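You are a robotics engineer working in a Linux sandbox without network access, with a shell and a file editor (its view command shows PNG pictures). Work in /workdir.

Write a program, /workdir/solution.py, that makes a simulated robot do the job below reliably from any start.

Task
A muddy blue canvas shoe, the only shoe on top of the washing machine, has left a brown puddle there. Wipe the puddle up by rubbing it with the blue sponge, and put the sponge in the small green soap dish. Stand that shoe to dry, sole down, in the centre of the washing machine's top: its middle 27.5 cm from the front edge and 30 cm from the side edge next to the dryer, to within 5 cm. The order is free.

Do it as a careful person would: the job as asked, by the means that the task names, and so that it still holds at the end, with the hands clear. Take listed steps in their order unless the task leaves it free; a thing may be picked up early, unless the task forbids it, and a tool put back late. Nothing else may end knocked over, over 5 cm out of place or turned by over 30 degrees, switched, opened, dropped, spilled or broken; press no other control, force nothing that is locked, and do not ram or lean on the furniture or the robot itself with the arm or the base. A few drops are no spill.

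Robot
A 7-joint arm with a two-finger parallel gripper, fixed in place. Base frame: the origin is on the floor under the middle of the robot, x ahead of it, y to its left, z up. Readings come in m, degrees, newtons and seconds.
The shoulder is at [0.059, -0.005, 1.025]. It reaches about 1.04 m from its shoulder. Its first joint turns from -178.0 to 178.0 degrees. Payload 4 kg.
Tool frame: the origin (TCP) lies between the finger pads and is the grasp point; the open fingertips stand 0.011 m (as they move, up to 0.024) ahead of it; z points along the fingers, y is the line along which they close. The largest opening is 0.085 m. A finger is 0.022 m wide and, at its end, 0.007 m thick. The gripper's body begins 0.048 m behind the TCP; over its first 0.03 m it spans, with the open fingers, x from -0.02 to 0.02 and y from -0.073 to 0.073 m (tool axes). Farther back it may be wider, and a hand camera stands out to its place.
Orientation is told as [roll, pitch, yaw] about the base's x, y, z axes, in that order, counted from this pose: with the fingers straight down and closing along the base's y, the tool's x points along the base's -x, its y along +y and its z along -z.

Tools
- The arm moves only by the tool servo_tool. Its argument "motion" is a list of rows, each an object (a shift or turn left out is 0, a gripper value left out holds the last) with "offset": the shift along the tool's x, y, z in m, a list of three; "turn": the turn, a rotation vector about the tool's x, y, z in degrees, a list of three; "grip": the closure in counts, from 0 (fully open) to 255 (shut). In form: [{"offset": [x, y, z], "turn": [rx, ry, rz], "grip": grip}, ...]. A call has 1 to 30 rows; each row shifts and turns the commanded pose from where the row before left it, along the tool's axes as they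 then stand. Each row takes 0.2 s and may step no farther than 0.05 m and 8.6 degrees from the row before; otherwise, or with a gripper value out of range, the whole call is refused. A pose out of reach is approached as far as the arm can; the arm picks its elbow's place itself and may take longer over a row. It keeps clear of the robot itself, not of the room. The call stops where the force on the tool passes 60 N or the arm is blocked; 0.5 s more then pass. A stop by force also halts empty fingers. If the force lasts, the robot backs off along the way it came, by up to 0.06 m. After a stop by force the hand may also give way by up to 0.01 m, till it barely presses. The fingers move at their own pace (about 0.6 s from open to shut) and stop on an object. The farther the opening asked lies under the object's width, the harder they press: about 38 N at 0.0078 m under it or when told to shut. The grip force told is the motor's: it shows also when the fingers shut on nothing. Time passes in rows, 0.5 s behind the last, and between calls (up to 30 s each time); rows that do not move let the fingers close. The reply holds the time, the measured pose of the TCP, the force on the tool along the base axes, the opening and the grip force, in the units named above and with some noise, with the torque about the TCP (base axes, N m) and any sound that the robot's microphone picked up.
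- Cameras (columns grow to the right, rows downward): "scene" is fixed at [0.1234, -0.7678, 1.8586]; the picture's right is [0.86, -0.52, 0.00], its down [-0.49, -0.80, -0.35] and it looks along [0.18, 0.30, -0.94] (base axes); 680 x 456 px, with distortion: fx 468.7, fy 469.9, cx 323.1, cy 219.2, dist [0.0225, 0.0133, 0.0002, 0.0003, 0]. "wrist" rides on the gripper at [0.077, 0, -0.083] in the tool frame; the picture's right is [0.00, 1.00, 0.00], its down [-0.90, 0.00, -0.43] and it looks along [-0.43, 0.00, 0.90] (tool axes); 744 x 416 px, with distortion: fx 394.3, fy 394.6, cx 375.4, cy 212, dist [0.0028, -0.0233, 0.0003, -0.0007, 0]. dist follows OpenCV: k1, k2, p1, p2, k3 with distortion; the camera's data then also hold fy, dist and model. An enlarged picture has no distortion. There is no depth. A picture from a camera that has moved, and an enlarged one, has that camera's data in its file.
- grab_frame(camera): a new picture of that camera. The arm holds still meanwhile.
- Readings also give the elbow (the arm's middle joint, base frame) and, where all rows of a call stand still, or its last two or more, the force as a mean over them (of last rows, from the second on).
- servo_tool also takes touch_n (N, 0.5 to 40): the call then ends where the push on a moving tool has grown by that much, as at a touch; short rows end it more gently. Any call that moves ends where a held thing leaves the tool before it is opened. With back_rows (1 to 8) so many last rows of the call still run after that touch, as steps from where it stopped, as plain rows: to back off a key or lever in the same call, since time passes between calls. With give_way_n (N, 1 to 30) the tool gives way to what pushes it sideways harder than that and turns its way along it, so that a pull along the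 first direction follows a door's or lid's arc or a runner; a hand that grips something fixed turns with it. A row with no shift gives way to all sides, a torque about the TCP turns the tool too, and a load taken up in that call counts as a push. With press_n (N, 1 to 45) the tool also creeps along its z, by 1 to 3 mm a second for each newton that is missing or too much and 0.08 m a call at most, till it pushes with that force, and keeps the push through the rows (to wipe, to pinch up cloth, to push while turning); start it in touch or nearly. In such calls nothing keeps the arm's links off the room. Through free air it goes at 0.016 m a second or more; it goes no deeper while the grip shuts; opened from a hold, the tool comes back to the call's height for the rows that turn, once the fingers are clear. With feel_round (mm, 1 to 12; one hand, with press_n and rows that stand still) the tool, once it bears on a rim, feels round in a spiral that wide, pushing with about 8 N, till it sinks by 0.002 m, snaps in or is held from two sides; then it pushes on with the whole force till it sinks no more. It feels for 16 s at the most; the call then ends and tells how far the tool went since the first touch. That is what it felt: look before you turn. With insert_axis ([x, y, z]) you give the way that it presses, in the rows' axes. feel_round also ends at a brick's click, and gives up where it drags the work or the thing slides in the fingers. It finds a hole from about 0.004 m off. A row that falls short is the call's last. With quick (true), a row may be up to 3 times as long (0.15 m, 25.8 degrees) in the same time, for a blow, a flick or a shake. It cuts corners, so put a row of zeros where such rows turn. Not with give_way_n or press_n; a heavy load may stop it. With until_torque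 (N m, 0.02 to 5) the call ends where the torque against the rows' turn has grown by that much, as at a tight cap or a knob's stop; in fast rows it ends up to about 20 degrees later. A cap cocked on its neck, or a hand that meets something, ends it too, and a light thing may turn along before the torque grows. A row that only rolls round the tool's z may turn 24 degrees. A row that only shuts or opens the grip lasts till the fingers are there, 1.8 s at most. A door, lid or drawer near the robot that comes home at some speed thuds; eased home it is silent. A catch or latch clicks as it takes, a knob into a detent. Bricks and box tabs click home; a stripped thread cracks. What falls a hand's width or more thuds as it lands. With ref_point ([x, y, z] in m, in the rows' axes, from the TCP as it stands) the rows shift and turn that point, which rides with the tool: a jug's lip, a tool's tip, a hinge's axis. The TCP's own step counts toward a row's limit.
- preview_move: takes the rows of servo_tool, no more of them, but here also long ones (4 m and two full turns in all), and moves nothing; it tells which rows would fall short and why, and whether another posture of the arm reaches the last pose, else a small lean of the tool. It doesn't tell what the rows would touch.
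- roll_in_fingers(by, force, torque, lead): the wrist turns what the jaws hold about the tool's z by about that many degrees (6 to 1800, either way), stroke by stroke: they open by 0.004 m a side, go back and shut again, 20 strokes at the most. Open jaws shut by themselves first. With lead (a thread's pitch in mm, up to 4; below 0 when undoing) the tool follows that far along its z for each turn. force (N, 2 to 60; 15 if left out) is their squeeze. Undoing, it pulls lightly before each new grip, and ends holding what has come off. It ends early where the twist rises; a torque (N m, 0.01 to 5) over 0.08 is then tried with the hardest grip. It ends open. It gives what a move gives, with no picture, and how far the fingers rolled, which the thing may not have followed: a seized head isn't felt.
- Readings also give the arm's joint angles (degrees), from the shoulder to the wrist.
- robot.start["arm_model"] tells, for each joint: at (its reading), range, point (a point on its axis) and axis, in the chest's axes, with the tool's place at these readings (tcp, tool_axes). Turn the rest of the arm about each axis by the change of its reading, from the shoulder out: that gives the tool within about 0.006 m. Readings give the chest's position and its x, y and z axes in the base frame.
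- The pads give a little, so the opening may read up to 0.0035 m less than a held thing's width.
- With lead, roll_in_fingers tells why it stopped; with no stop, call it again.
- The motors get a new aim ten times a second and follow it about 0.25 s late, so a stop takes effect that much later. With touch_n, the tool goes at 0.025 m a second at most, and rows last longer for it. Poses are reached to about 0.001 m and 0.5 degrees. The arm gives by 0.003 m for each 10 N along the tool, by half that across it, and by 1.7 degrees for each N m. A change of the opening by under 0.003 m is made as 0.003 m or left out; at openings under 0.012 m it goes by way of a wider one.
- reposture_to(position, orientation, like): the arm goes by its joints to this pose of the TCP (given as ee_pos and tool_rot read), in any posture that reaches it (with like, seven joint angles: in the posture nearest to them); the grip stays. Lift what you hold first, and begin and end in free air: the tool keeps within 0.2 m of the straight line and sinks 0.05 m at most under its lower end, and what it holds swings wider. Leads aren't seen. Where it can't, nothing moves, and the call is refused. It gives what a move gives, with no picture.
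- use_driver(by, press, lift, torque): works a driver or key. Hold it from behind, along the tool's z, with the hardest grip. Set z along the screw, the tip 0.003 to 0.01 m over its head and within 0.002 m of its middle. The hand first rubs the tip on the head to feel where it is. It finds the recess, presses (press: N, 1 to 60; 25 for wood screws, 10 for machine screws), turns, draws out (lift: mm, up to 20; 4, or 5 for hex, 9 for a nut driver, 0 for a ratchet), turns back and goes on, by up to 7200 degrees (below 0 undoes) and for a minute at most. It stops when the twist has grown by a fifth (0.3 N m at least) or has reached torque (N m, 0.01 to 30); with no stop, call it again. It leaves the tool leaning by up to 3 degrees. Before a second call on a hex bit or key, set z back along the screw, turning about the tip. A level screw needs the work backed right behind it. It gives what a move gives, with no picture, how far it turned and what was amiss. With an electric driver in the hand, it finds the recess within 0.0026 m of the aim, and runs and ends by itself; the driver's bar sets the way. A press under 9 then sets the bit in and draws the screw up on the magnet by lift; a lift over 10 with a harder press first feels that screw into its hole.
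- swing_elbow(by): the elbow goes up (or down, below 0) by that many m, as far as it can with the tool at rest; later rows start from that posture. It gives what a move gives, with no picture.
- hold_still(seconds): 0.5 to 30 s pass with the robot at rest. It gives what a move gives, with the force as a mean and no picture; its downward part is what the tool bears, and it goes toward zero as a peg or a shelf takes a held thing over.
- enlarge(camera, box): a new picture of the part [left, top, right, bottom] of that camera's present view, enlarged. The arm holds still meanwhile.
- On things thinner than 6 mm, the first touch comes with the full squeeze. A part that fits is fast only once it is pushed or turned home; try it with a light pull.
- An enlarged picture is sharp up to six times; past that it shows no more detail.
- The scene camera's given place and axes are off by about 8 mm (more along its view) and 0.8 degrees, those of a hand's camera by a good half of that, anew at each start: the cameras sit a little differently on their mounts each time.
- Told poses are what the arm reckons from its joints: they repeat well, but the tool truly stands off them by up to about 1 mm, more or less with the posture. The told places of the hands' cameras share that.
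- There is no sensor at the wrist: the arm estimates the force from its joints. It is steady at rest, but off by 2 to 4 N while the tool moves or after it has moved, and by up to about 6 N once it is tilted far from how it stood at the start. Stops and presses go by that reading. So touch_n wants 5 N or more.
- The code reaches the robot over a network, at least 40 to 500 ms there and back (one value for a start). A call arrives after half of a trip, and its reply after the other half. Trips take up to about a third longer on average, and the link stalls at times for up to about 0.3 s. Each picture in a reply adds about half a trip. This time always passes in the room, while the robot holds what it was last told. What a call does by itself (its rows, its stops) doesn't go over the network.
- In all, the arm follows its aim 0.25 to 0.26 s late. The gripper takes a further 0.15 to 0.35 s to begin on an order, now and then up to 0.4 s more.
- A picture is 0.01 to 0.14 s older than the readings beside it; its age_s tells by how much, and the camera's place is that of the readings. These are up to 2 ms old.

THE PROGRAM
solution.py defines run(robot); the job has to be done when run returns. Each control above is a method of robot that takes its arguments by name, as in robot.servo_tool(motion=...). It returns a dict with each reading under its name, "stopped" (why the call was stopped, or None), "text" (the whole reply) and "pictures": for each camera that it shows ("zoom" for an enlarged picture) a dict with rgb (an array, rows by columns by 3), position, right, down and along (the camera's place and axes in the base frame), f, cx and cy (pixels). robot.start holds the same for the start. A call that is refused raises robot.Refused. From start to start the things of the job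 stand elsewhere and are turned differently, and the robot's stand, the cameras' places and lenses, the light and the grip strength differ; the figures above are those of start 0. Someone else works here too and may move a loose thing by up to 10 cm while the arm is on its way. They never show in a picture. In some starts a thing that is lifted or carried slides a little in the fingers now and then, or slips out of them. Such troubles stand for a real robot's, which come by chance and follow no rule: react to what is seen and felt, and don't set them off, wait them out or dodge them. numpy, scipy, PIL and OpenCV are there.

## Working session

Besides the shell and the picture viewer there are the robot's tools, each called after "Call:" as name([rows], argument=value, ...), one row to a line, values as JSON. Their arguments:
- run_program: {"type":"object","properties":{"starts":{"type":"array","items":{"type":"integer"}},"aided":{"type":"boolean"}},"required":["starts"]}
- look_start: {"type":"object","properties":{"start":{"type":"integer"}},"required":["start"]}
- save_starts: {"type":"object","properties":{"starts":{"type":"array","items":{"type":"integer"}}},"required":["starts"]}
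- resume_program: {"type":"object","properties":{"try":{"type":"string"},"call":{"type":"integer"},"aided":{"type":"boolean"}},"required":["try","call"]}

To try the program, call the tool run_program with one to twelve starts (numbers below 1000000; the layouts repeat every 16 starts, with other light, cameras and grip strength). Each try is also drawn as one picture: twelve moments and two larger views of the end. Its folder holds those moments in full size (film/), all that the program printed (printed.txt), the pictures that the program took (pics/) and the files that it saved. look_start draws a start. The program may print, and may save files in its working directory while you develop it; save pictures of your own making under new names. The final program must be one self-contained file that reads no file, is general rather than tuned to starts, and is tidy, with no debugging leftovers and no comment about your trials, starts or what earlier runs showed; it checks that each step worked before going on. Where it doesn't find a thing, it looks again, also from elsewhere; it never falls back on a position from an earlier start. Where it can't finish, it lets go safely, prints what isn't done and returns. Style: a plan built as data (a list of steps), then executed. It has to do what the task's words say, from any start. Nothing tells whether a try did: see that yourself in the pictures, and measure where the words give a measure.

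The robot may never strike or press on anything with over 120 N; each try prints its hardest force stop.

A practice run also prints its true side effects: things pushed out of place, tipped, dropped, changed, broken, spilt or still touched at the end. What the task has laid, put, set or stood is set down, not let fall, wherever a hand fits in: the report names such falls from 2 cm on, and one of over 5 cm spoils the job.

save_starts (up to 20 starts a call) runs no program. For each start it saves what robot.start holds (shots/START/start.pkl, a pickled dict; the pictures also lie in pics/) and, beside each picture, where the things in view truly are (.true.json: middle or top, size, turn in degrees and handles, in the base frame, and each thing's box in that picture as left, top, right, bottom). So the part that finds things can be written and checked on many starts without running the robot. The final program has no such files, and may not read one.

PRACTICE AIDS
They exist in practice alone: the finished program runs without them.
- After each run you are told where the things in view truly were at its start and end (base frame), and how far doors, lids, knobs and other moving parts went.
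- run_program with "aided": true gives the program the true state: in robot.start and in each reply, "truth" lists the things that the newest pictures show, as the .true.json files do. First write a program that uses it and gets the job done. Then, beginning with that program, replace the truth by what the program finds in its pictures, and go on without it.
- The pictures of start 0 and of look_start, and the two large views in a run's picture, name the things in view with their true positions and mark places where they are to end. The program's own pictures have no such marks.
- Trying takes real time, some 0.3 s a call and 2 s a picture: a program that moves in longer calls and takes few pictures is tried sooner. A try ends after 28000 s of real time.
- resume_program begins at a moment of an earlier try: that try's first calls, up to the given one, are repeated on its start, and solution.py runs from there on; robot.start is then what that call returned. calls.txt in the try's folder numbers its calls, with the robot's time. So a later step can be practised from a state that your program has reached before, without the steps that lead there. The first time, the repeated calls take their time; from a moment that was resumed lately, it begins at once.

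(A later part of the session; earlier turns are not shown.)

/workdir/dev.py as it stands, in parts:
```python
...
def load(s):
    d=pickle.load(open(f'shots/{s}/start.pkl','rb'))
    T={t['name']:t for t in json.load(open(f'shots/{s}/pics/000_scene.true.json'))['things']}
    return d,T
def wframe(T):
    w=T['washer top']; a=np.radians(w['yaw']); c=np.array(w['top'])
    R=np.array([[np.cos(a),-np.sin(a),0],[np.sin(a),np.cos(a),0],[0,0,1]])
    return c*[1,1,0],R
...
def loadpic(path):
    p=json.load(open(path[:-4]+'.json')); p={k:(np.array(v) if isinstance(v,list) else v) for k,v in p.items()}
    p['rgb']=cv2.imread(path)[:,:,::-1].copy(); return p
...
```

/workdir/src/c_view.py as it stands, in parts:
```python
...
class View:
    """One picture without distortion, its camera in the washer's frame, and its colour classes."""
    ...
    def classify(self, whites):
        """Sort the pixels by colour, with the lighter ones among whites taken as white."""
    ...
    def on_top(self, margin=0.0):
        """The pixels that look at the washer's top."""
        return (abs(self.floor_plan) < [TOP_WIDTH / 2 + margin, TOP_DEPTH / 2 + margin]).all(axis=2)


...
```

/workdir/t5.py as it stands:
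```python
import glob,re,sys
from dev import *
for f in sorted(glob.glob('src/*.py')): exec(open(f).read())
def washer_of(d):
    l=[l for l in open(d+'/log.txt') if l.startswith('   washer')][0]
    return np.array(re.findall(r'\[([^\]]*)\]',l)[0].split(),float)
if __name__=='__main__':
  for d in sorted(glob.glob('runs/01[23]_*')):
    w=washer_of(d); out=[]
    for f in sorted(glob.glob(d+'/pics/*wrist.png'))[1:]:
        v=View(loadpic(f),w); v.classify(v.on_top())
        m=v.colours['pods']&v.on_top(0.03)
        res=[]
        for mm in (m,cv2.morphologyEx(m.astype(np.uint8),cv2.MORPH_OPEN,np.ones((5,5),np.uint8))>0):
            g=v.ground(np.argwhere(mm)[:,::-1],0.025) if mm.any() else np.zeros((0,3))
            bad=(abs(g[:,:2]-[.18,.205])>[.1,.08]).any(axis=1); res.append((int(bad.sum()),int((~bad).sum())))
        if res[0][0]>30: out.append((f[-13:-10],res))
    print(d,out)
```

Call:
run_program(starts=[128,139,130], aided=true)

```text
start 128: the program ran to its end; ended at 782 s after 479 calls; force stops 0; side effects: none; picture: runs/014_start128/film.png
truly, at the start (base frame, m): blue sponge middle [0.262, -0.714, 0.865]; soap dish middle [0.526, -0.597, 0.86], turned 108.0 degrees; canvas shoe middle [0.128, -0.735, 0.897], turned 135.0 degrees; washer top top [0.35, -0.661, 0.85], turned -135.0 degrees; washer program dial middle [0.149, -0.453, 0.776], turned to -0.0 degrees (shut 0.0, open 315.0); washer power button middle [0.045, -0.568, 0.76], slid to -0.0 (shut 0.0, open 0.002); washer start button middle [-0.029, -0.643, 0.76], slid to -0.0 (shut 0.0, open 0.002)
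truly, at the end (base frame, m): blue sponge middle [0.481, -0.479, 0.865]; soap dish middle [0.525, -0.596, 0.86], turned 108.0 degrees; canvas shoe middle [0.35, -0.662, 0.897], turned 132.0 degrees; washer program dial middle [0.149, -0.453, 0.776], turned to -0.0 degrees (shut 0.0, open 315.0); washer soap drawer middle [0.341, -0.39, 0.77], slid to 0.0 (shut 0.0, open 0.2); stain remover middle [0.436, -0.756, 1.385], turned -135.0 degrees; stain remover middle [0.491, -0.698, 1.385], turned -134.0 degrees
truly, parts that move: washer program dial turns from 0 (shut) to 315 (open) degrees: -0 at the start, -0 to -0 on the way, -0 at the end; washer power button slides from 0 (shut) to 2 (open) mm: -0 at the start, -0 to -0 on the way, -0 at the end; washer start button slides from 0 (shut) to 2 (open) mm: -0 at the start, -0 to -0 on the way, -0 at the end; washer soap drawer slides from 0 (shut) to 200 (open) mm: 0 at the start, 0 to 0 on the way, 0 at the end; dryer water tank slides from 0 (shut) to 200 (open) mm: 0 at the start, 0 to 0 on the way, 0 at the end
put the sponge in the soap dish: the sponge is not in the fingers
pick up the sponge: the sponge could not be reached
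pick up the sponge: the sponge could not be reached
pick up the sponge: the sponge could not be reached
pick up the sponge: the sponge could not be reached
pick up the sponge: the sponge could not be reached
pick up the sponge: the sponge could not be reached
pick up the sponge: the sponge could not be reached
pick up the sponge: the sponge could not be reached
not done: put the sponge in the soap dish

start 139: the program ran to its end; ended at 244 s after 148 calls; force stops 0; side effects: none; picture: runs/014_start139/film.png
truly, at the start (base frame, m): blue sponge middle [0.227, -0.679, 0.865]; soap dish middle [0.328, -0.537, 0.86], turned 71.0 degrees; canvas shoe middle [0.077, -0.713, 0.897], turned 123.0 degrees; washer top top [0.315, -0.626, 0.85], turned -135.0 degrees; washer soap drawer middle [0.306, -0.355, 0.77], slid to 0.0 (shut 0.0, open 0.2); laundry door middle [0.391, 0.087, 1.051], slid to 0.89 (shut 0.0, open 0.895)
truly, at the end (base frame, m): blue sponge middle [0.329, -0.534, 0.869]; soap dish middle [0.329, -0.535, 0.86], turned 71.0 degrees; canvas shoe middle [0.309, -0.639, 0.897], turned 171.0 degrees; washer top top [0.315, -0.626, 0.85], turned -135.0 degrees; washer program dial middle [0.114, -0.418, 0.776], turned to -0.0 degrees (shut 0.0, open 315.0); washer soap drawer middle [0.306, -0.355, 0.77], slid to 0.0 (shut 0.0, open 0.2); stain remover middle [0.401, -0.72, 1.385], turned -135.0 degrees; stain remover middle [0.456, -0.663, 1.385], turned -134.0 degrees
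truly, parts that move: washer soap drawer slides from 0 (shut) to 200 (open) mm: 0 at the start, 0 to 0 on the way, 0 at the end; laundry door slides from 0 (shut) to 895 (open) mm: 890 at the start, 890 to 890 on the way, 890 at the end; washer program dial turns from 0 (shut) to 315 (open) degrees: -0 at the start, -0 to -0 on the way, -0 at the end; washer power button slides from 0 (shut) to 2 (open) mm: -0 at the start, -0 to -0 on the way, -0 at the end; washer start button slides from 0 (shut) to 2 (open) mm: -0 at the start, -0 to -0 on the way, -0 at the end; dryer water tank slides from 0 (shut) to 200 (open) mm: 0 at the start, 0 to 0 on the way, 0 at the end
done

start 130: the program ran to its end; ended at 321 s after 228 calls; force stops 0; side effects: none; picture: runs/014_start130/film.png
truly, at the start (base frame, m): blue sponge middle [0.262, -0.643, 0.865]; soap dish middle [0.511, -0.541, 0.86], turned 29.0 degrees; canvas shoe middle [0.11, -0.674, 0.897], turned 152.0 degrees; washer top top [0.35, -0.59, 0.85], turned -135.0 degrees; laundry door middle [0.426, 0.123, 1.051], slid to 0.89 (shut 0.0, open 0.895); washer soap drawer middle [0.341, -0.319, 0.77], slid to 0.0 (shut 0.0, open 0.2)
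truly, at the end (base frame, m): blue sponge middle [0.511, -0.54, 0.869]; soap dish middle [0.512, -0.539, 0.86], turned 30.0 degrees; canvas shoe middle [0.352, -0.585, 0.897], turned 148.0 degrees; washer program dial middle [0.149, -0.382, 0.776], turned to -0.0 degrees (shut 0.0, open 315.0); washer soap drawer middle [0.341, -0.319, 0.77], slid to 0.0 (shut 0.0, open 0.2); stain remover middle [0.436, -0.685, 1.385], turned -135.0 degrees; stain remover middle [0.491, -0.628, 1.385], turned -134.0 degrees
truly, parts that move: laundry door slides from 0 (shut) to 895 (open) mm: 890 at the start, 890 to 890 on the way, 890 at the end; washer soap drawer slides from 0 (shut) to 200 (open) mm: 0 at the start, 0 to 0 on the way, 0 at the end; washer program dial turns from 0 (shut) to 315 (open) degrees: -0 at the start, -0 to -0 on the way, -0 at the end; washer power button slides from 0 (shut) to 2 (open) mm: -0 at the start, -0 to -0 on the way, -0 at the end; washer start button slides from 0 (shut) to 2 (open) mm: -0 at the start, -0 to -0 on the way, -0 at the end; dryer water tank slides from 0 (shut) to 200 (open) mm: 0 at the start, 0 to 0 on the way, 0 at the end; washer door turns from 0 (shut) to 130 (open) degrees: 0 at the start, 0 to 0 on the way, 0 at the end
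wipe up the puddle: the arm was stopped: stopped in row 13: the held thing left the tool; the commanded pose is now the measured one
put the sponge in the soap dish: the sponge is not in the fingers
pick up the sponge: the sponge is not in the fingers
pick up the sponge: the sponge is not in the fingers
pick up the sponge: the sponge is not in the fingers
pick up the sponge: the sponge is not in the fingers
pick up the sponge: the sponge is not in the fingers
put the sponge in the soap dish: the sponge is not in the fingers
done
```

```bash
cd /workdir; grep -n "^==" runs/014_start128/log.txt | head -20; awk '/^== put the sponge/{c++} c>=2' runs/014_start128/log.txt | head -48 | cut -c1-230
```

```text
1:== find the washer's top
16:== find the puddle
25:== pick up the sponge
44:== wipe up the puddle
63:== wipe up the puddle
82:== put the sponge in the soap dish
100:== stand the shoe in the centre
133:== draw back and look the work over
149:== pick up the sponge
168:== wipe up the puddle
188:== put the sponge in the soap dish
198:== TROUBLE put the sponge in the soap dish Trouble('the sponge is not in the fingers')
200:== pick up the sponge
268:== TROUBLE pick up the sponge Trouble('the sponge could not be reached')
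270:== pick up the sponge
338:== TROUBLE pick up the sponge Trouble('the sponge could not be reached')
340:== pick up the sponge
408:== TROUBLE pick up the sponge Trouble('the sponge could not be reached')
410:== pick up the sponge
478:== TROUBLE pick up the sponge Trouble('the sponge could not be reached')
== put the sponge in the soap dish
107   move 19  t 205.9 [ -0.027  -0.183   0.1   120.49   20.     -0.188] F [-3.1, 0.7, -1.0] w 0.0441 2.9 q [-71, 31, 16, 88, -32, 59, 86]  
108   move 19  t 210.6 [ -0.234  -0.032   0.08  130.189  20.1    -0.188] F [-0.1, -0.5, 0.8] w 0.0441 2.8 q [-48, 41, 14, 72, -29, 58, 66]  
109   pic wrist
     held False [-0.0069 -0.0002  0.0419] 0.3 0.0 
110   move 1 33 t 212.8 [ -0.234  -0.032   0.08  130.189  20.1    -0.188] F [-0.2, -0.7, 0.7] w 0.0739 0.0 q [-48, 41, 14, 72, -29, 58, 66]  
111   move 10  t 215.7 [ -0.216  -0.053   0.181 130.189  20.1    -0.188] F [-0.9, -0.1, -1.1] w 0.0739 0.0 q [-50, 35, 15, 65, -26, 71, 63]  
112   pic wrist
       cmp shoe 0.9 0.19 
     look  sponge [ -0.228  -0.035 133.374] e(-0,1,-0) dish [-0.176  0.079 61.929] e(1,0,-2) shoe [ -0.004   0.003 266.745] e(2,0,-1)
== TROUBLE put the sponge in the soap dish Trouble('the sponge is not in the fingers')
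   cpu 0.6
== pick up the sponge
  -- reach_for
  -- let_go
113   move 2  t 217.8 [ -0.207  -0.059   0.133 132.924  20.     -0.094] F [-0.2, 0.1, 2.3] w 0.0739 0.2 q [-52, 36, 13, 71, -27, 65, 69]  
114   move 1 33 t 219.0 [ -0.207  -0.059   0.134 132.924  19.9    -0.094] F [-0.7, -0.1, 1.5] w 0.0739 0.1 q [-52, 36, 13, 70, -27, 66, 69]  
115   pic wrist
     look  sponge [ -0.228  -0.035 133.72 ] e(0,1,0) dish [-0.176  0.079 62.677] e(1,1,-1) shoe [ -0.004   0.003 266.745] e(2,0,-1)
116   move 9  t 222.9 [ -0.216  -0.048   0.084 133.924  19.9    -0.094] F [-1.8, -0.8, -0.2] w 0.0739 0.0 q [-52, 40, 12, 73, -28, 60, 72]  
117   pic wrist
       cmp sponge 0.97 1.0 
118   move 9  t 226.7 [ -0.225  -0.039   0.033 133.924  19.9    -0.094] F [-1.2, 0.4, 0.8] w 0.0739 0.1 q [-51, 44, 12, 75, -31, 54, 74]  
119   pic wrist
       cmp sponge 0.0 0.81 OUT
120   move 7  t 229.7 [ -0.204  -0.059   0.135 133.927  20.2     0.188] F [-1.1, -0.4, -0.8] w 0.0739 0.0 q [-53, 37, 13, 70, -28, 67, 70]  
121   pic wrist
     look  sponge [ -0.227  -0.035 133.771] e(1,1,0) dish [-0.176  0.079 62.017] e(1,0,-1) shoe [ -0.004   0.003 266.745] e(2,0,-1)
122   move 1  t 231.6 [ -0.205  -0.058   0.134 133.39   20.     -0.188] F [-1.9, -0.5, 0.8] w 0.0739 0.1 q [-52, 37, 13, 70, -28, 66, 70]  
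123   move 1 33 t 232.7 [ -0.205  -0.058   0.134 133.356  20.     -0.282] F [-1.0, -0.7, -0.2] w 0.0739 0.0 q [-52, 37, 13, 70, -28, 66, 70]  
124   pic wrist
     look  sponge [ -0.228  -0.035 133.271] e(-0,1,-0) dish [-0.176  0.079 62.433] e(1,0,-1) shoe [ -0.004   0.003 266.745] e(2,0,-1)
125   move 9  t 236.7 [ -0.216  -0.049   0.083 133.362  20.2     0.282] F [-2.9, -0.7, 1.0] w 0.0739 0.0 q [-52, 40, 12, 73, -29, 60, 71]  
126   pic wrist
       cmp sponge 0.97 1.0 
127   move 9  t 240.4 [ -0.225  -0.039   0.034 133.524  19.9    -0.094] F [-2.5, -1.4, -1.3] w 0.0739 0.1 q [-51, 44, 10, 75, -30, 53, 73]  
128   pic wrist
       cmp sponge 0.0 0.82 OUT
129   move 7  t 243.4 [ -0.205  -0.058   0.135 132.856  20.     -0.282] F [-1.0, 0.7, -0.3] w 0.0739 0.1 q [-52, 36, 14, 70, -28, 66, 70]  
130   pic wrist
     look  sponge [ -0.228  -0.035 133.018] e(-0,1,-1) dish [-0.176  0.079 61.936] e(1,1,-2) shoe [ -0.004   0.003 266.745] e(2,0,-1)
131   move 1  t 245.4 [ -0.207  -0.059   0.134 133.462  20.2     0.282] F [-1.9, -0.9, 3.4] w 0.0739 0.1 q [-52, 37, 14, 70, -28, 66, 70]  
132   move 1 33 t 246.5 [ -0.207  -0.059   0.134 133.361  20.1     0.282] F [-1.9, -1.0, 3.2] w 0.0739 0.0 q [-52, 37, 14, 70, -28, 66, 70]  
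133   pic wrist
     look  sponge [ -0.228  -0.035 133.518] e(-0,1,-0) dish [-0.176  0.079 62.14 ] e(1,0,-1) shoe [ -0.004   0.003 266.745] e(2,0,-1)
134   move 9  t 250.4 [ -0.216  -0.049   0.084 133.29   19.9    -0.188] F [-3.9, 1.1, 1.0] w 0.0739 0.2 q [-51, 40, 13, 73, -29, 59, 72]  
135   pic wrist
       cmp sponge 0.97 1.0 
```

View /workdir/runs/014_start128/film.png

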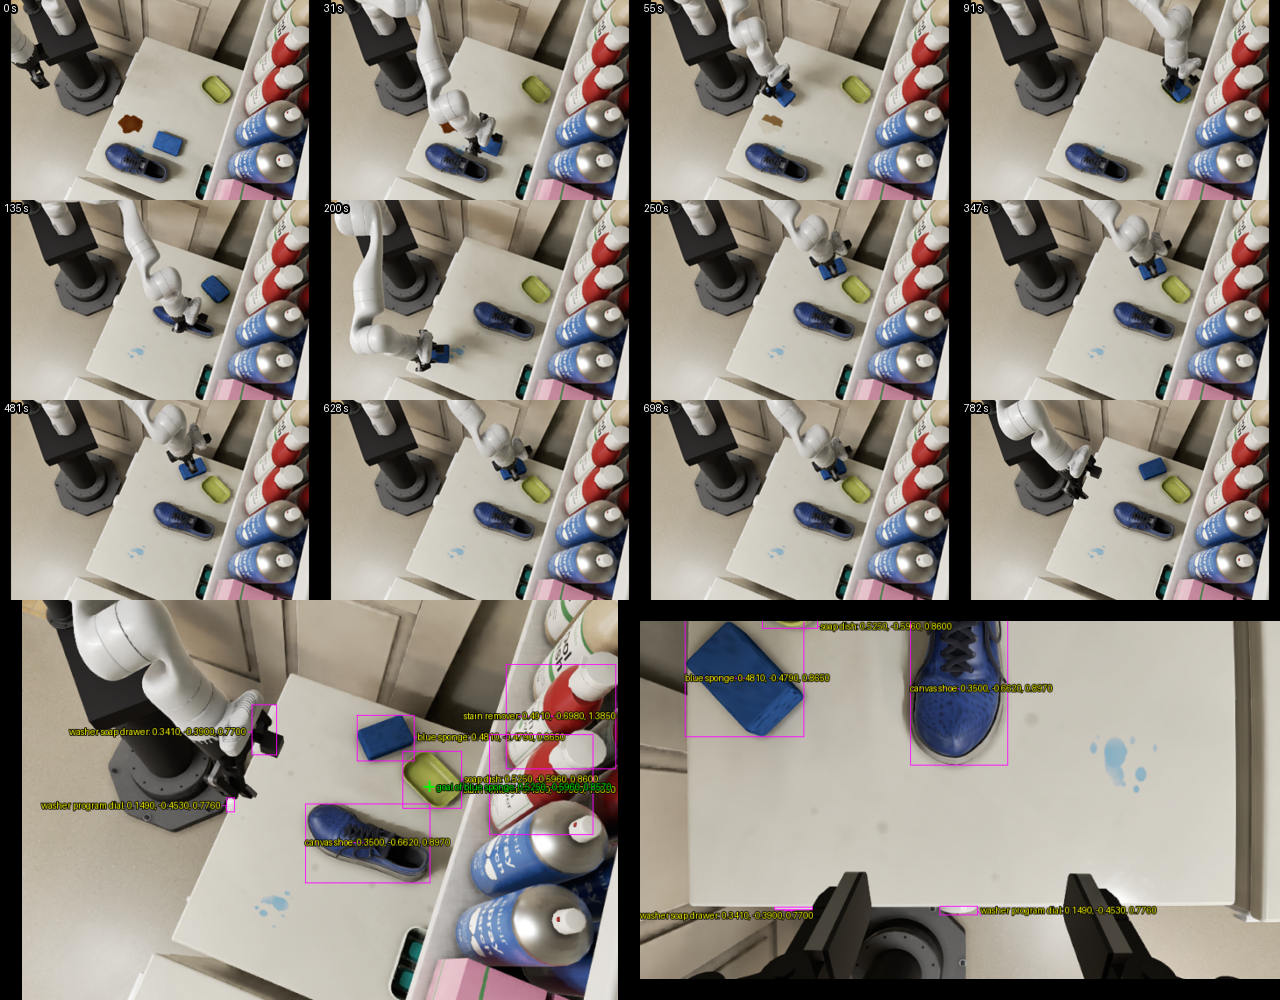

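```bash
cd /workdir && cat > t8.py <<'EOF'
from t5 import *
import sys
rows=[]
for d in sorted(glob.glob('runs/01[234]_*')):
    w=washer_of(d); H=[]; fs=sorted(glob.glob(d+'/pics/*wrist.png'))[1:60]
    for f in fs:
        v=View(loadpic(f),w); v.classify(v.on_top())
        hsv=cv2.cvtColor(v.balanced,cv2.COLOR_RGB2HSV)
        blue=(hsv[...,0]>195)&(hsv[...,0]<260)&(hsv[...,1]>.45)
        T={t['name']:t for t in json.load(open(f[:-4]+'.true.json'))['things']} if os.path.exists(f[:-4]+'.true.json') else None
        sm=cv2.GaussianBlur(v.rgb.astype(np.float32),(0,0),.8)+4; white=(sm/v.balanced)[200,300]
        c=hsv[150:260,340:410][blue[150:260,340:410]]
        if len(c)>5000: H.append((f[-13:-10],np.percentile(c[:,0],[5,50,95]).round(0).astype(int).tolist(),(white/white[1]).round(2)[[0,2]].tolist(),int(white[1])))
    H=[h for h in H]
    print(d[5:]); 
    if '014' in d: print('   ',' | '.join(f'{a} {b[1]} {c[0]:.2f},{c[1]:.2f} {e}' for a,b,c,e in H))
    else: print('   ',[h[1][1] for h in H])
EOF
python3 t8.py
```

```text
012_start113
    [218, 218, 219, 218, 218, 218, 218, 219, 217, 217, 217, 217, 217, 219]
012_start114
    [218, 218, 219, 218, 218, 218, 218, 219, 217, 217, 217, 217, 217, 219]
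012_start117
    [218, 219, 219, 219, 217, 217, 218, 219, 219, 219, 217, 217, 219]
012_start119
    [218, 218, 219, 219, 219, 219, 219, 219, 219, 219, 218, 218, 219]
012_start123
    [219, 219, 219, 219, 218, 218, 218, 218, 218, 218, 218, 219, 218]
012_start125
    [218, 218, 218, 218, 216, 216, 216, 218, 217, 217, 217, 217, 218]
013_start112
    [218, 218, 219, 218, 217, 217, 217, 218, 218, 218, 218, 218, 218]
013_start115
    [218, 218, 219, 219, 216, 216, 216, 218, 218, 218, 217, 217, 219]
013_start116
    [217, 217, 218, 218, 216, 216, 216, 218, 218, 218, 216, 216, 218]
013_start118
    [218, 218, 219, 219, 218, 218, 218, 218, 218, 218, 218, 218, 218]
013_start120
    [218, 219, 219, 219, 218, 218, 218, 219, 219, 219, 219, 219, 219]
013_start121
    [218, 218, 219, 219, 218, 218, 218, 219, 218, 218, 219, 219, 219]
013_start122
    [218, 219, 219, 218, 217, 217, 218, 219, 219, 219, 217, 217, 219]
013_start124
    [219, 219, 219, 219, 218, 218, 218, 219, 219, 219, 218, 218, 219]
013_start126
    [218, 218, 216, 218, 216, 216, 216, 218, 218, 218, 219, 218, 218]
013_start127
    [218, 218, 219, 219, 218, 218, 218, 218, 220, 220, 216, 216, 218]
014_start128
    021 218 1.00,0.97 213 | 024 218 1.00,0.97 201 | 026 219 1.01,0.94 166 | 030 218 1.00,0.95 189 | 032 218 1.02,0.96 172 | 034 218 1.01,0.97 170 | 040 218 1.01,0.97 166 | 043 218 1.00,0.97 200 | 045 218 1.00,0.97 178 | 046 218 1.00,0.97 195 | 055 218 1.00,0.97 204 | 057 218 1.00,0.97 187 | 060 218 1.00,0.97 190 | 061 218 1.00,0.97 184 | 064 218 1.00,0.96 187 | 065 218 1.00,0.96 180 | 072 218 1.00,0.96 202 | 110 219 1.00,0.96 183 | 113 219 1.00,0.95 179 | 115 219 1.00,0.94 175 | 118 219 1.00,0.95 165 | 122 218 0.99,0.98 183 | 123 218 0.99,0.98 198 | 130 218 0.99,0.98 229 | 133 216 1.00,0.98 194 | 136 218 0.99,0.92 167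 | 140 219 1.00,0.96 196 | 143 219 1.00,0.96 200 | 146 219 1.00,0.95 199 | 148 222 0.97,0.77 176 | 150 218 1.00,0.96 186 | 153 218 1.00,0.96 191 | 156 219 1.00,0.95 195 | 158 223 0.97,0.77 180 | 160 219 1.00,0.96 203 | 163 219 1.00,0.96 197 | 166 219 1.00,0.95 181 | 168 222 0.97,0.78 175 | 170 219 1.00,0.96 198 | 173 219 1.00,0.96 206 | 176 219 1.00,0.95 186 | 178 223 0.97,0.77 181 | 180 219 1.00,0.96 201 | 183 218 1.00,0.96 209
014_start130
    020 218 1.06,0.91 180 | 022 218 1.06,0.91 180 | 025 219 1.09,0.87 149 | 028 218 1.08,0.89 168 | 031 218 1.07,0.91 160 | 032 218 1.08,0.91 167 | 038 218 1.07,0.91 163 | 040 218 1.06,0.92 198 | 043 218 1.06,0.92 184 | 044 218 1.06,0.92 191 | 052 218 1.06,0.92 166 | 054 218 1.06,0.92 179 | 057 218 1.07,0.91 156 | 058 218 1.06,0.91 185 | 062 218 1.08,0.86 150 | 063 218 1.08,0.87 166 | 070 218 1.07,0.89 175 | 099 219 1.08,0.87 160 | 102 219 1.09,0.86 152 | 104 218 1.10,0.84 149 | 107 217 1.09,0.85 144 | 110 220 1.09,0.85 152 | 113 219 1.08,0.89 164 | 116 219 1.07,0.90 161 | 119 220 1.10,0.86 154 | 121 218 1.12,0.87 117 | 124 218 1.11,0.85 156 | 127 217 1.06,0.93 198 | 128 217 1.06,0.93 190 | 135 217 1.06,0.93 186 | 138 216 1.06,0.92 179 | 141 222 1.08,0.77 156 | 145 219 1.07,0.90 164 | 148 219 1.08,0.87 170 | 150 220 1.08,0.85 153 | 153 223 1.06,0.72 153 | 156 219 1.08,0.82 152 | 159 219 1.08,0.87 164 | 162 219 1.08,0.87 165 | 165 220 1.09,0.85 161 | 167 221 1.07,0.77 146 | 170 219 1.08,0.83 155 | 173 219 1.08,0.87 162 | 177 219 1.08,0.87 159 | 179 220 1.09,0.86 161 | 181 220 1.07,0.79 154 | 184 219 1.08,0.84 146
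014_start139
    021 218 1.01,0.95 185 | 024 219 1.01,0.94 193 | 026 219 1.03,0.93 155 | 030 219 1.02,0.93 178 | 032 218 1.02,0.98 168 | 033 218 1.02,0.98 173 | 040 218 1.03,0.97 179 | 042 218 1.02,0.96 195 | 045 218 1.02,0.96 181 | 046 218 1.02,0.96 167 | 054 218 1.02,0.96 176 | 056 218 1.02,0.97 203 | 059 218 1.02,0.96 183 | 060 218 1.02,0.96 199 | 063 218 1.01,0.97 204 | 064 218 1.01,0.97 199 | 070 218 1.02,0.96 177 | 101 218 1.02,0.96 202 | 103 218 1.02,0.97 200 | 106 219 1.02,0.95 191 | 109 219 1.02,0.97 179 | 112 218 1.01,0.97 191 | 113 218 1.01,0.97 195 | 120 218 1.01,0.97 197 | 123 218 1.02,0.97 201 | 125 218 1.02,0.97 209 | 126 218 1.02,0.97 197 | 128 219 1.01,0.97 204 | 129 218 1.02,0.97 183 | 135 218 1.02,0.96 191 | 150 218 1.02,0.96 202 | 153 218 1.02,0.97 196 | 155 219 1.02,0.95 194 | 158 219 1.02,0.96 190 | 160 218 1.02,0.97 203 | 161 218 1.02,0.97 189 | 164 219 1.02,0.97 194 | 165 219 1.02,0.97 187 | 171 218 1.02,0.96 200
```

```bash
cd /workdir && sed -n '/wipe up/,$p' runs/014_start130/log.txt | grep -E "^==|held|stopped|stain| move 1 126|OUT" | cut -c1-210 | head -70
```

```text
== wipe up the puddle
     held True [-0.0061  0.0001  0.0419] -0.5 0.96  e(-0.2,2.3,-1) z 0.7
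     held True [-0.006  -0.0002  0.0409] -0.5 0.96  e(-1.0,1.2,-0) z 1.6
   stain 452 of 1177
== wipe up the puddle
     held True [-0.0068 -0.0004  0.043 ] -0.2 0.96  e(-0.2,1.7,-0) z -1.2
     held True [-0.0062 -0.0004  0.0413] -1.2 0.96  e(-1.2,1.4,-1) z 0.6
   stain 0 of 1177
== put the sponge in the soap dish
     held True [-0.006   0.0005  0.0419] -0.7 0.97  e(0.4,1.6,-90) z 0.5
     held True [-0.0053  0.0002  0.0411] 0.8 0.96  e(-1.5,2.9,0) z 2.1
== stand the shoe in the centre
68   move 7  t 107.7 [ -0.003   0.011   0.066 105.564  19.7     0.094] F [-2.5, 0.6, -0.6] w 0.0343 35.0 q [80, -62, 107, 70, 56, 66, 6] stopped in row 7: the force on the tool changed by as much as was asked; 
== draw back and look the work over
   stain 0 of 1177
== pick up the sponge
86   move 1 126 t 133.3 [ -0.142   0.074   0.05  161.639  24.892  -6.901] F [-1.9, 0.1, 1.8] w 0.042 2.8 q [95, -75, 95, 52, 56, 77, 62]  
     held True [-0.0139  0.0008  0.0502] -1.0 0.97  e(-0.9,-0.0,-1) z 0.9
== wipe up the puddle
89   move 18  t 138.4 [ -0.082  -0.044   0.109 142.388  25.1    -0.091] F [0.6, -0.3, -0.3] w 0.0444 0.0 q [74, -65, 91, 76, 50, 74, 38] stopped in row 13: the held thing left the tool; the commanded pose is no
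== TROUBLE wipe up the puddle Trouble('the arm was stopped: stopped in row 13: the held thing left the tool; the commanded pose is now the measured one')
     held False [-0.0139  0.0008  0.0502] -1.0 0.97 
== pick up the sponge
101   move 1 126 t 153.0 [ -0.099  -0.018   0.035 142.982   9.879  -7.193] F [-1.3, 1.1, 2.6] w 0.0449 5.5 q [87, -64, 103, 78, 63, 71, 28]  
     held True [-0.0011  0.0001  0.0315] -0.0 0.96  e(-2.3,1.9,-0) z -0.0
== wipe up the puddle
     held True [-0.0011 -0.0002  0.031 ] -0.3 0.96  e(-0.8,2.5,0) z -0.2
     held True [-0.0009 -0.0007  0.03  ] -1.0 0.96  e(-0.7,2.5,-1) z 0.4
   stain 0 of 1177
== put the sponge in the soap dish
     held False [-0.0009 -0.0007  0.03  ] -1.0 0.0 
== TROUBLE put the sponge in the soap dish Trouble('the sponge is not in the fingers')
== pick up the sponge
128   move 1 126 t 203.5 [ -0.202  -0.025   0.037 127.829  19.8    -0.282] F [-1.8, -0.5, 2.7] w 0.0444 5.5 q [89, -60, 105, 88, 58, 58, 4]  
     held False [-0.0085 -0.0006  0.0401] 0.1 0.0 
== TROUBLE pick up the sponge Trouble('the sponge is not in the fingers')
== pick up the sponge
141   move 1 126 t 218.7 [ -0.2    -0.03    0.037 127.929  19.8    -0.282] F [-1.5, -0.1, 3.4] w 0.0444 6.1 q [88, -60, 105, 89, 58, 58, 4]  
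     held False [-0.0088  0.0004  0.0404] 0.1 0.0 
== TROUBLE pick up the sponge Trouble('the sponge is not in the fingers')
== pick up the sponge
154   move 1 126 t 233.5 [ -0.198  -0.034   0.036 127.424  20.101  -0.563] F [-1.9, 0.9, 3.1] w 0.0449 5.8 q [87, -59, 105, 91, 58, 56, 2]  
     held False [-0.0088 -0.0007  0.0398] 0.1 0.0 
== TROUBLE pick up the sponge Trouble('the sponge is not in the fingers')
== pick up the sponge
167   move 1 126 t 248.6 [ -0.196  -0.04    0.036 126.797  19.9    -0.094] F [-1.7, -0.6, 4.1] w 0.0449 6.0 q [86, -59, 105, 92, 58, 56, 2]  
     held False [-0.0078 -0.0003  0.0397] -0.0 0.0 
== TROUBLE pick up the sponge Trouble('the sponge is not in the fingers')
== pick up the sponge
180   move 1 126 t 263.6 [ -0.198  -0.041   0.037 125.361  20.3    -0.188] F [-2.2, -0.2, 2.7] w 0.0439 5.9 q [86, -58, 106, 93, 58, 55, 0]  
     held False [-0.0097 -0.0007  0.0397] 0.3 0.51 
== TROUBLE pick up the sponge Trouble('the sponge is not in the fingers')
== pick up the sponge
193   move 1 126 t 278.7 [ -0.196  -0.046   0.036 125.391  20.001  -0.658] F [-2.6, 0.7, 3.2] w 0.0439 5.9 q [86, -58, 106, 94, 59, 55, -1]  
     held True [-0.0068  0.0008  0.0457] 1.5 0.79  e(-0.8,2.7,1) z -4.0
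== put the sponge in the soap dish
     held False [-0.0068  0.0008  0.0457] 1.5 0.63 
== TROUBLE put the sponge in the soap dish Trouble('the sponge is not in the fingers')
== pick up the sponge
208   move 1 126 t 295.8 [ -0.205  -0.044   0.036 128.731  20.      0.   ] F [-1.2, -0.3, 3.0] w 0.0444 5.3 q [87, -59, 104, 92, 58, 56, 3]  
     held True [-0.007   0.0011  0.0441] 1.8 0.78  e(-0.7,2.4,2) z -3.0
== put the sponge in the soap dish
     held True [-0.008   0.0011  0.0469] 0.8 0.76  e(-0.6,2.1,0) z -5.1
     held True [-0.0062  0.0006  0.0417] 1.8 0.96  e(-1.0,5.3,1) z 0.2
== draw back and look the work over
   stain 0 of 1177
== let go
```

```bash
cd /workdir && head -14 runs/014_start130/log.txt | cut -c1-190; for d in runs/01[234]_*; do echo $d $(grep -m1 "move 1 0" $d/log.txt | sed 's/.* t [0-9.]* //; s/F .*q/q/') '->' $(grep -B1 -m1 "pic wrist" $d/log.txt | head -1 | sed 's/.*q/q/') $(grep "move" $d/log.txt | tail -1 | sed 's/.*q/q/'); done; python3 - <<'EOF'
from dev import *
d,T=load(0); print(d['arm_model']['range'])
P=[]
for s in range(80):
    d,T=load(s); c,R=wframe(T); P.append(np.r_[(np.array(d['ee_pos'])-c-[0,0,.85])@R,d['tool_rot'],d['joint angles']])
P=np.array(P); print(P.min(0),P.max(0),sep='\n'); print(P[:32].round(2))
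EOF
```

```text
== find the washer's top
1   pic scene
2   move 28  t 6.3 [  0.186  -0.34    0.27  -61.528  39.8    -0.154] F [-0.8, -1.0, -0.5] w 0.0852 0.0 q [-6, -33, 37, 122, 40, 50, -33]  
3   pic wrist
       top (array([   0.345 ,   -0.5913, -135.1307]), np.float32(1.6830214))
       top (array([   0.3471,   -0.5891, -134.6307]), np.float32(1.7391262))
4   move 1 0 t 7.8 [-0.064 -0.29   0.27  73.103 39.8   -0.154] F [-0.8, -0.8, -0.5] w 0.0852 0.1 q [-6, -33, 37, 122, 40, 50, -33]  
5   move 7  t 9.8 [ 0.    -0.15   0.241 90.005 48.     0.067] F [-1.3, 0.2, -0.4] w 0.0852 0.0 q [28, -40, 79, 113, 48, 32, -11]  
7   pic wrist
8   move 6  t 12.9 [-0.    -0.199  0.251 90.188 25.1   -0.091] F [-0.4, 0.0, 0.1] w 0.0852 0.1 q [37, -36, 79, 96, 38, 67, -4]  
10   pic wrist
       calib (array([-0.0021,  0.0016, -0.004 ]), np.float32(0.7303816))
       top (array([   0.3471,   -0.5891, -135.1307]), np.float32(1.396376))
   washer [   0.3471   -0.5891 -135.1307] scene [   0.3471   -0.5891 -134.6307] shift [-0.0021  0.0016 -0.004 ]
runs/012_start113 [ 0.131 -0.415 0.213 -43.283 0.1 0.1 ] q [-104, 11, 0, 91, 0, 78, -76] -> q [-91, 5, -6, 113, -55, 34, 78] q [-74, 7, 9, 94, -19, 60, 45]
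runs/012_start114 [ -0.079 -0.222 0.242 -43.854 -0. 0. ] q [-48, 16, 22, 79, -6, 85, -110] -> q [-94, 7, -8, 110, -54, 35, 78] q [-74, 8, 9, 94, -19, 60, 44]
runs/012_start117 [ 0.111 -0.429 0.237 -43.955 -0. 0. ] q [-115, 12, 1, 85, 0, 83, -64] -> q [-103, 6, -2, 112, -57, 46, 90] q [-88, 7, 4, 94, -20, 62, 53]
runs/012_start119 [ -0.143 -0.283 0.303 -44.841 -0. 0. ] q [-64, 4, 2, 82, 0, 93, -114] -> q [-96, 9, -3, 108, -55, 42, 84] q [-76, 11, 14, 89, -22, 63, 51]
runs/012_start123 [ 0.01 -0.398 0.296 -44.662 -0. 0. ] q [-78, 8, 22, 79, -3, 93, -81] -> q [-105, 14, -16, 102, -49, 38, 78] q [-83, 12, 6, 88, -21, 63, 50]
runs/012_start125 [ 0.049 -0.429 0.278 -45.658 -0.1 0. ] q [-100, 9, 0, 81, 0, 89, -80] -> q [-116, 16, -33, 102, -41, 34, 71] q [-88, 11, -2, 89, -18, 62, 48]
runs/013_start112 [ -0.214 -0.287 0.29 -43.171 -0.1 0. ] q [-32, 10, 25, 80, -4, 92, -123] -> q [-102, 15, -18, 102, -47, 34, 73] q [-79, 17, 6, 82, -19, 62, 44]
runs/013_start115 [ 0.129 -0.497 0.251 -44.268 0. 0.1 ] q [-119, 12, 0, 83, 0, 85, -61] -> q [-110, 10, -21, 107, -51, 38, 80] q [-78, 11, 11, 89, -22, 62, 50]
runs/013_start116 [ 0.08 -0.484 0.263 -45.807 -0. 0. ] q [-108, 10, 0, 83, 0, 87, -72] -> q [-120, 19, -42, 100, -33, 30, 63] q [-97, 18, -19, 81, -9, 61, 38]
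runs/013_start118 [ -0.089 -0.374 0.246 -44.308 0. 0.1 ] q [-73, 6, 0, 91, 0, 83, -107] -> q [-117, 21, -44, 98, -24, 28, 53] q [-91, 18, -10, 81, -13, 62, 41]
runs/013_start120 [ -0.211 -0.291 0.309 -45.121 -0.1 -0.1 ] q [-54, 3, 0, 82, 0, 94, -126] -> q [-98, 11, -7, 106, -54, 40, 83] q [-75, 11, 15, 89, -22, 63, 51]
runs/013_start121 [ 0.178 -0.451 0.2 -44.886 -0. 0. ] q [-101, 22, 19, 80, -7, 80, -60] -> q [-99, 10, -8, 108, -54, 39, 82] q [-77, 11, 13, 90, -22, 63, 51]
runs/013_start122 [ -0.148 -0.3 0.288 -45.285 -0. -0.1 ] q [-66, 5, 2, 85, 0, 91, -112] -> q [-117, 14, -28, 103, -46, 38, 78] q [-92, 12, -5, 88, -18, 62, 48]
runs/013_start124 [ 0.09 -0.336 0.212 -44.504 0.1 -0.1 ] q [-82, 20, 18, 79, -6, 82, -80] -> q [-113, 13, -28, 105, -47, 35, 75] q [-89, 12, -2, 88, -18, 62, 48]
runs/013_start126 [ -0.342 -0.197 0.238 -43.949 0.1 0. ] q [4, 14, 38, 85, -8, 84, -146] -> q [13, -34, 72, 120, 35, 27, -1] q [21, -30, 75, 102, 26, 62, 6]
runs/013_start127 [ -0.252 -0.173 0.216 -44.952 -0. 0. ] q [-48, 15, 0, 85, 0, 80, -132] -> q [-104, 9, -8, 108, -56, 44, 88] q [-75, 7, 22, 95, -24, 64, 59]
runs/014_start128 [-0.116 -0.293 0.27 76.558 40. 0. ] q [-67, -14, 6, 118, -11, 37, 19] -> q [-67, -14, 6, 118, -11, 37, 19] q [-64, 17, 27, 83, -27, 65, 51]
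runs/014_start130 [-0.064 -0.29 0.27 73.103 39.8 -0.154] q [-6, -33, 37, 122, 40, 50, -33] -> q [-6, -33, 37, 122, 40, 50, -33] q [36, -35, 79, 97, 36, 65, -4]
runs/014_start139 [-0.097 -0.319 0.269 71.071 39.9 0. ] q [-7, -37, 34, 123, 43, 55, -37] -> q [-7, -37, 34, 123, 43, 55, -37] q [36, -37, 85, 91, 35, 67, 4]
[[-175.0, 175.0], [-126.0, 126.0], [-175.0, 175.0], [2.0, 145.0], [-175.0, 175.0], [-117.0, 117.0], [-175.0, 175.0]]
[  -0.406    -0.5467    0.2047   -0.2      -0.2      -0.2    -124.        2.9      -0.2      66.1     -14.2      77.6    -148.7   ]
[  0.1565  -0.0916   0.3127   0.1      0.1      0.3      1.5     26.6     36.8     92.7      0.      96.2    -55.5   ]
[[  -0.37   -0.3     0.3    -0.1     0.      0.1    -7.2    10.9    28.5    77.2    -5.2    93.1  -145.  ]
 [  -0.24   -0.21    0.28    0.      0.      0.    -24.3    13.7    22.8    75.3    -5.2    92.   -133.7 ]
 [   0.13   -0.43    0.22    0.      0.      0.1  -105.7    11.      0.6    90.3    -0.1    78.7   -73.7 ]
 [  -0.11   -0.31    0.26    0.      0.     -0.1   -69.9     5.3     1.6    90.     -0.2    84.7  -108.6 ]
 [  -0.28   -0.26    0.27    0.      0.1     0.    -24.1    13.9    24.7    78.5    -5.7    88.8  -131.7 ]
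 [   0.02   -0.33    0.28    0.      0.      0.1   -94.      8.3     0.     81.5     0.     90.2   -86.  ]
 [   0.04   -0.44    0.3    -0.2     0.1     0.2   -75.7     8.9    27.     78.3    -4.     93.5   -77.8 ]
 [  -0.08   -0.24    0.26    0.      0.      0.    -57.2    14.9    19.7    78.2    -5.     87.7  -103.5 ]
 [  -0.11   -0.23    0.22    0.      0.      0.1   -64.7    15.      1.5    83.6    -0.4    81.4  -113.8 ]
 [   0.02   -0.37    0.26    0.      0.      0.    -91.2     8.2     2.5    85.3    -0.4    86.5   -86.2 ]
 [   0.11   -0.49    0.3     0.      0.      0.1   -95.7    11.6    25.5    75.7    -5.     93.7   -59.5 ]
 [   0.06   -0.42    0.27    0.      0.      0.   -101.1     9.6     1.8    82.7    -0.3    87.7   -77.  ]
 [   0.09   -0.45    0.3     0.      0.      0.1   -90.7    10.7    23.8    77.1    -4.3    93.1   -66.1 ]
 [  -0.26   -0.21    0.26    0.      0.      0.    -28.1    14.2    23.9    78.9    -5.7    88.1  -128.4 ]
 [  -0.09   -0.25    0.29   -0.1    -0.1     0.    -63.5     4.3     1.8    84.7    -0.1    90.9  -114.7 ]
 [  -0.22   -0.24    0.28    0.      0.      0.    -49.7     2.9     2.4    87.3    -0.1    89.8  -127.9 ]
 [  -0.21   -0.34    0.3     0.      0.      0.1   -53.3     3.2     0.1    84.9     0.     91.9  -126.5 ]
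 [  -0.11   -0.21    0.25    0.1     0.1     0.    -40.4    16.1    26.4    79.4    -7.1    86.3  -113.7 ]
 [  -0.07   -0.3     0.26    0.      0.      0.    -67.      4.9     1.8    89.8    -0.2    85.3  -111.2 ]
 [  -0.07   -0.32    0.24    0.      0.      0.1   -76.9     6.3     0.3    90.9     0.     82.8  -102.7 ]
 [  -0.17   -0.25    0.21    0.      0.      0.    -57.6    17.1     0.     82.8     0.     80.   -122.4 ]
 [   0.04   -0.34    0.21    0.      0.1     0.1   -96.1     9.7     1.     92.7    -0.1    77.6   -82.8 ]
 [  -0.34   -0.3     0.29    0.      0.      0.    -11.2     9.5    28.6    79.6    -4.5    92.   -140.7 ]
 [   0.07   -0.43    0.31    0.     -0.1     0.    -89.3    10.     20.     74.4    -3.5    96.2   -71.4 ]
 [   0.1    -0.47    0.24    0.      0.      0.   -111.7    11.3     0.9    84.8    -0.2    84.    -67.4 ]
 [  -0.11   -0.31    0.3     0.      0.      0.    -70.4     5.1     0.7    82.4    -0.1    92.5  -108.9 ]
 [   0.03   -0.38    0.26    0.      0.      0.1   -95.1     8.6     0.2    84.5     0.     86.9   -84.7 ]
 [  -0.36   -0.14    0.24    0.1     0.      0.1   -14.7    26.6    33.1    67.3   -14.2    90.   -135.  ]
 [   0.04   -0.4     0.28    0.      0.      0.    -98.8     9.     -0.2    81.3     0.     89.7   -81.4 ]
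 [  -0.35   -0.14    0.21    0.      0.      0.    -18.5    26.3    27.3    71.8   -11.8    84.5  -135.5 ]
 [  -0.21   -0.09    0.26   -0.1     0.      0.    -33.3    23.7    21.     66.1    -8.2    91.6  -127.5 ]
 [  -0.02   -0.3     0.23   -0.1     0.      0.1   -86.3     7.9     0.2    92.3     0.     79.7   -93.5 ]]
```

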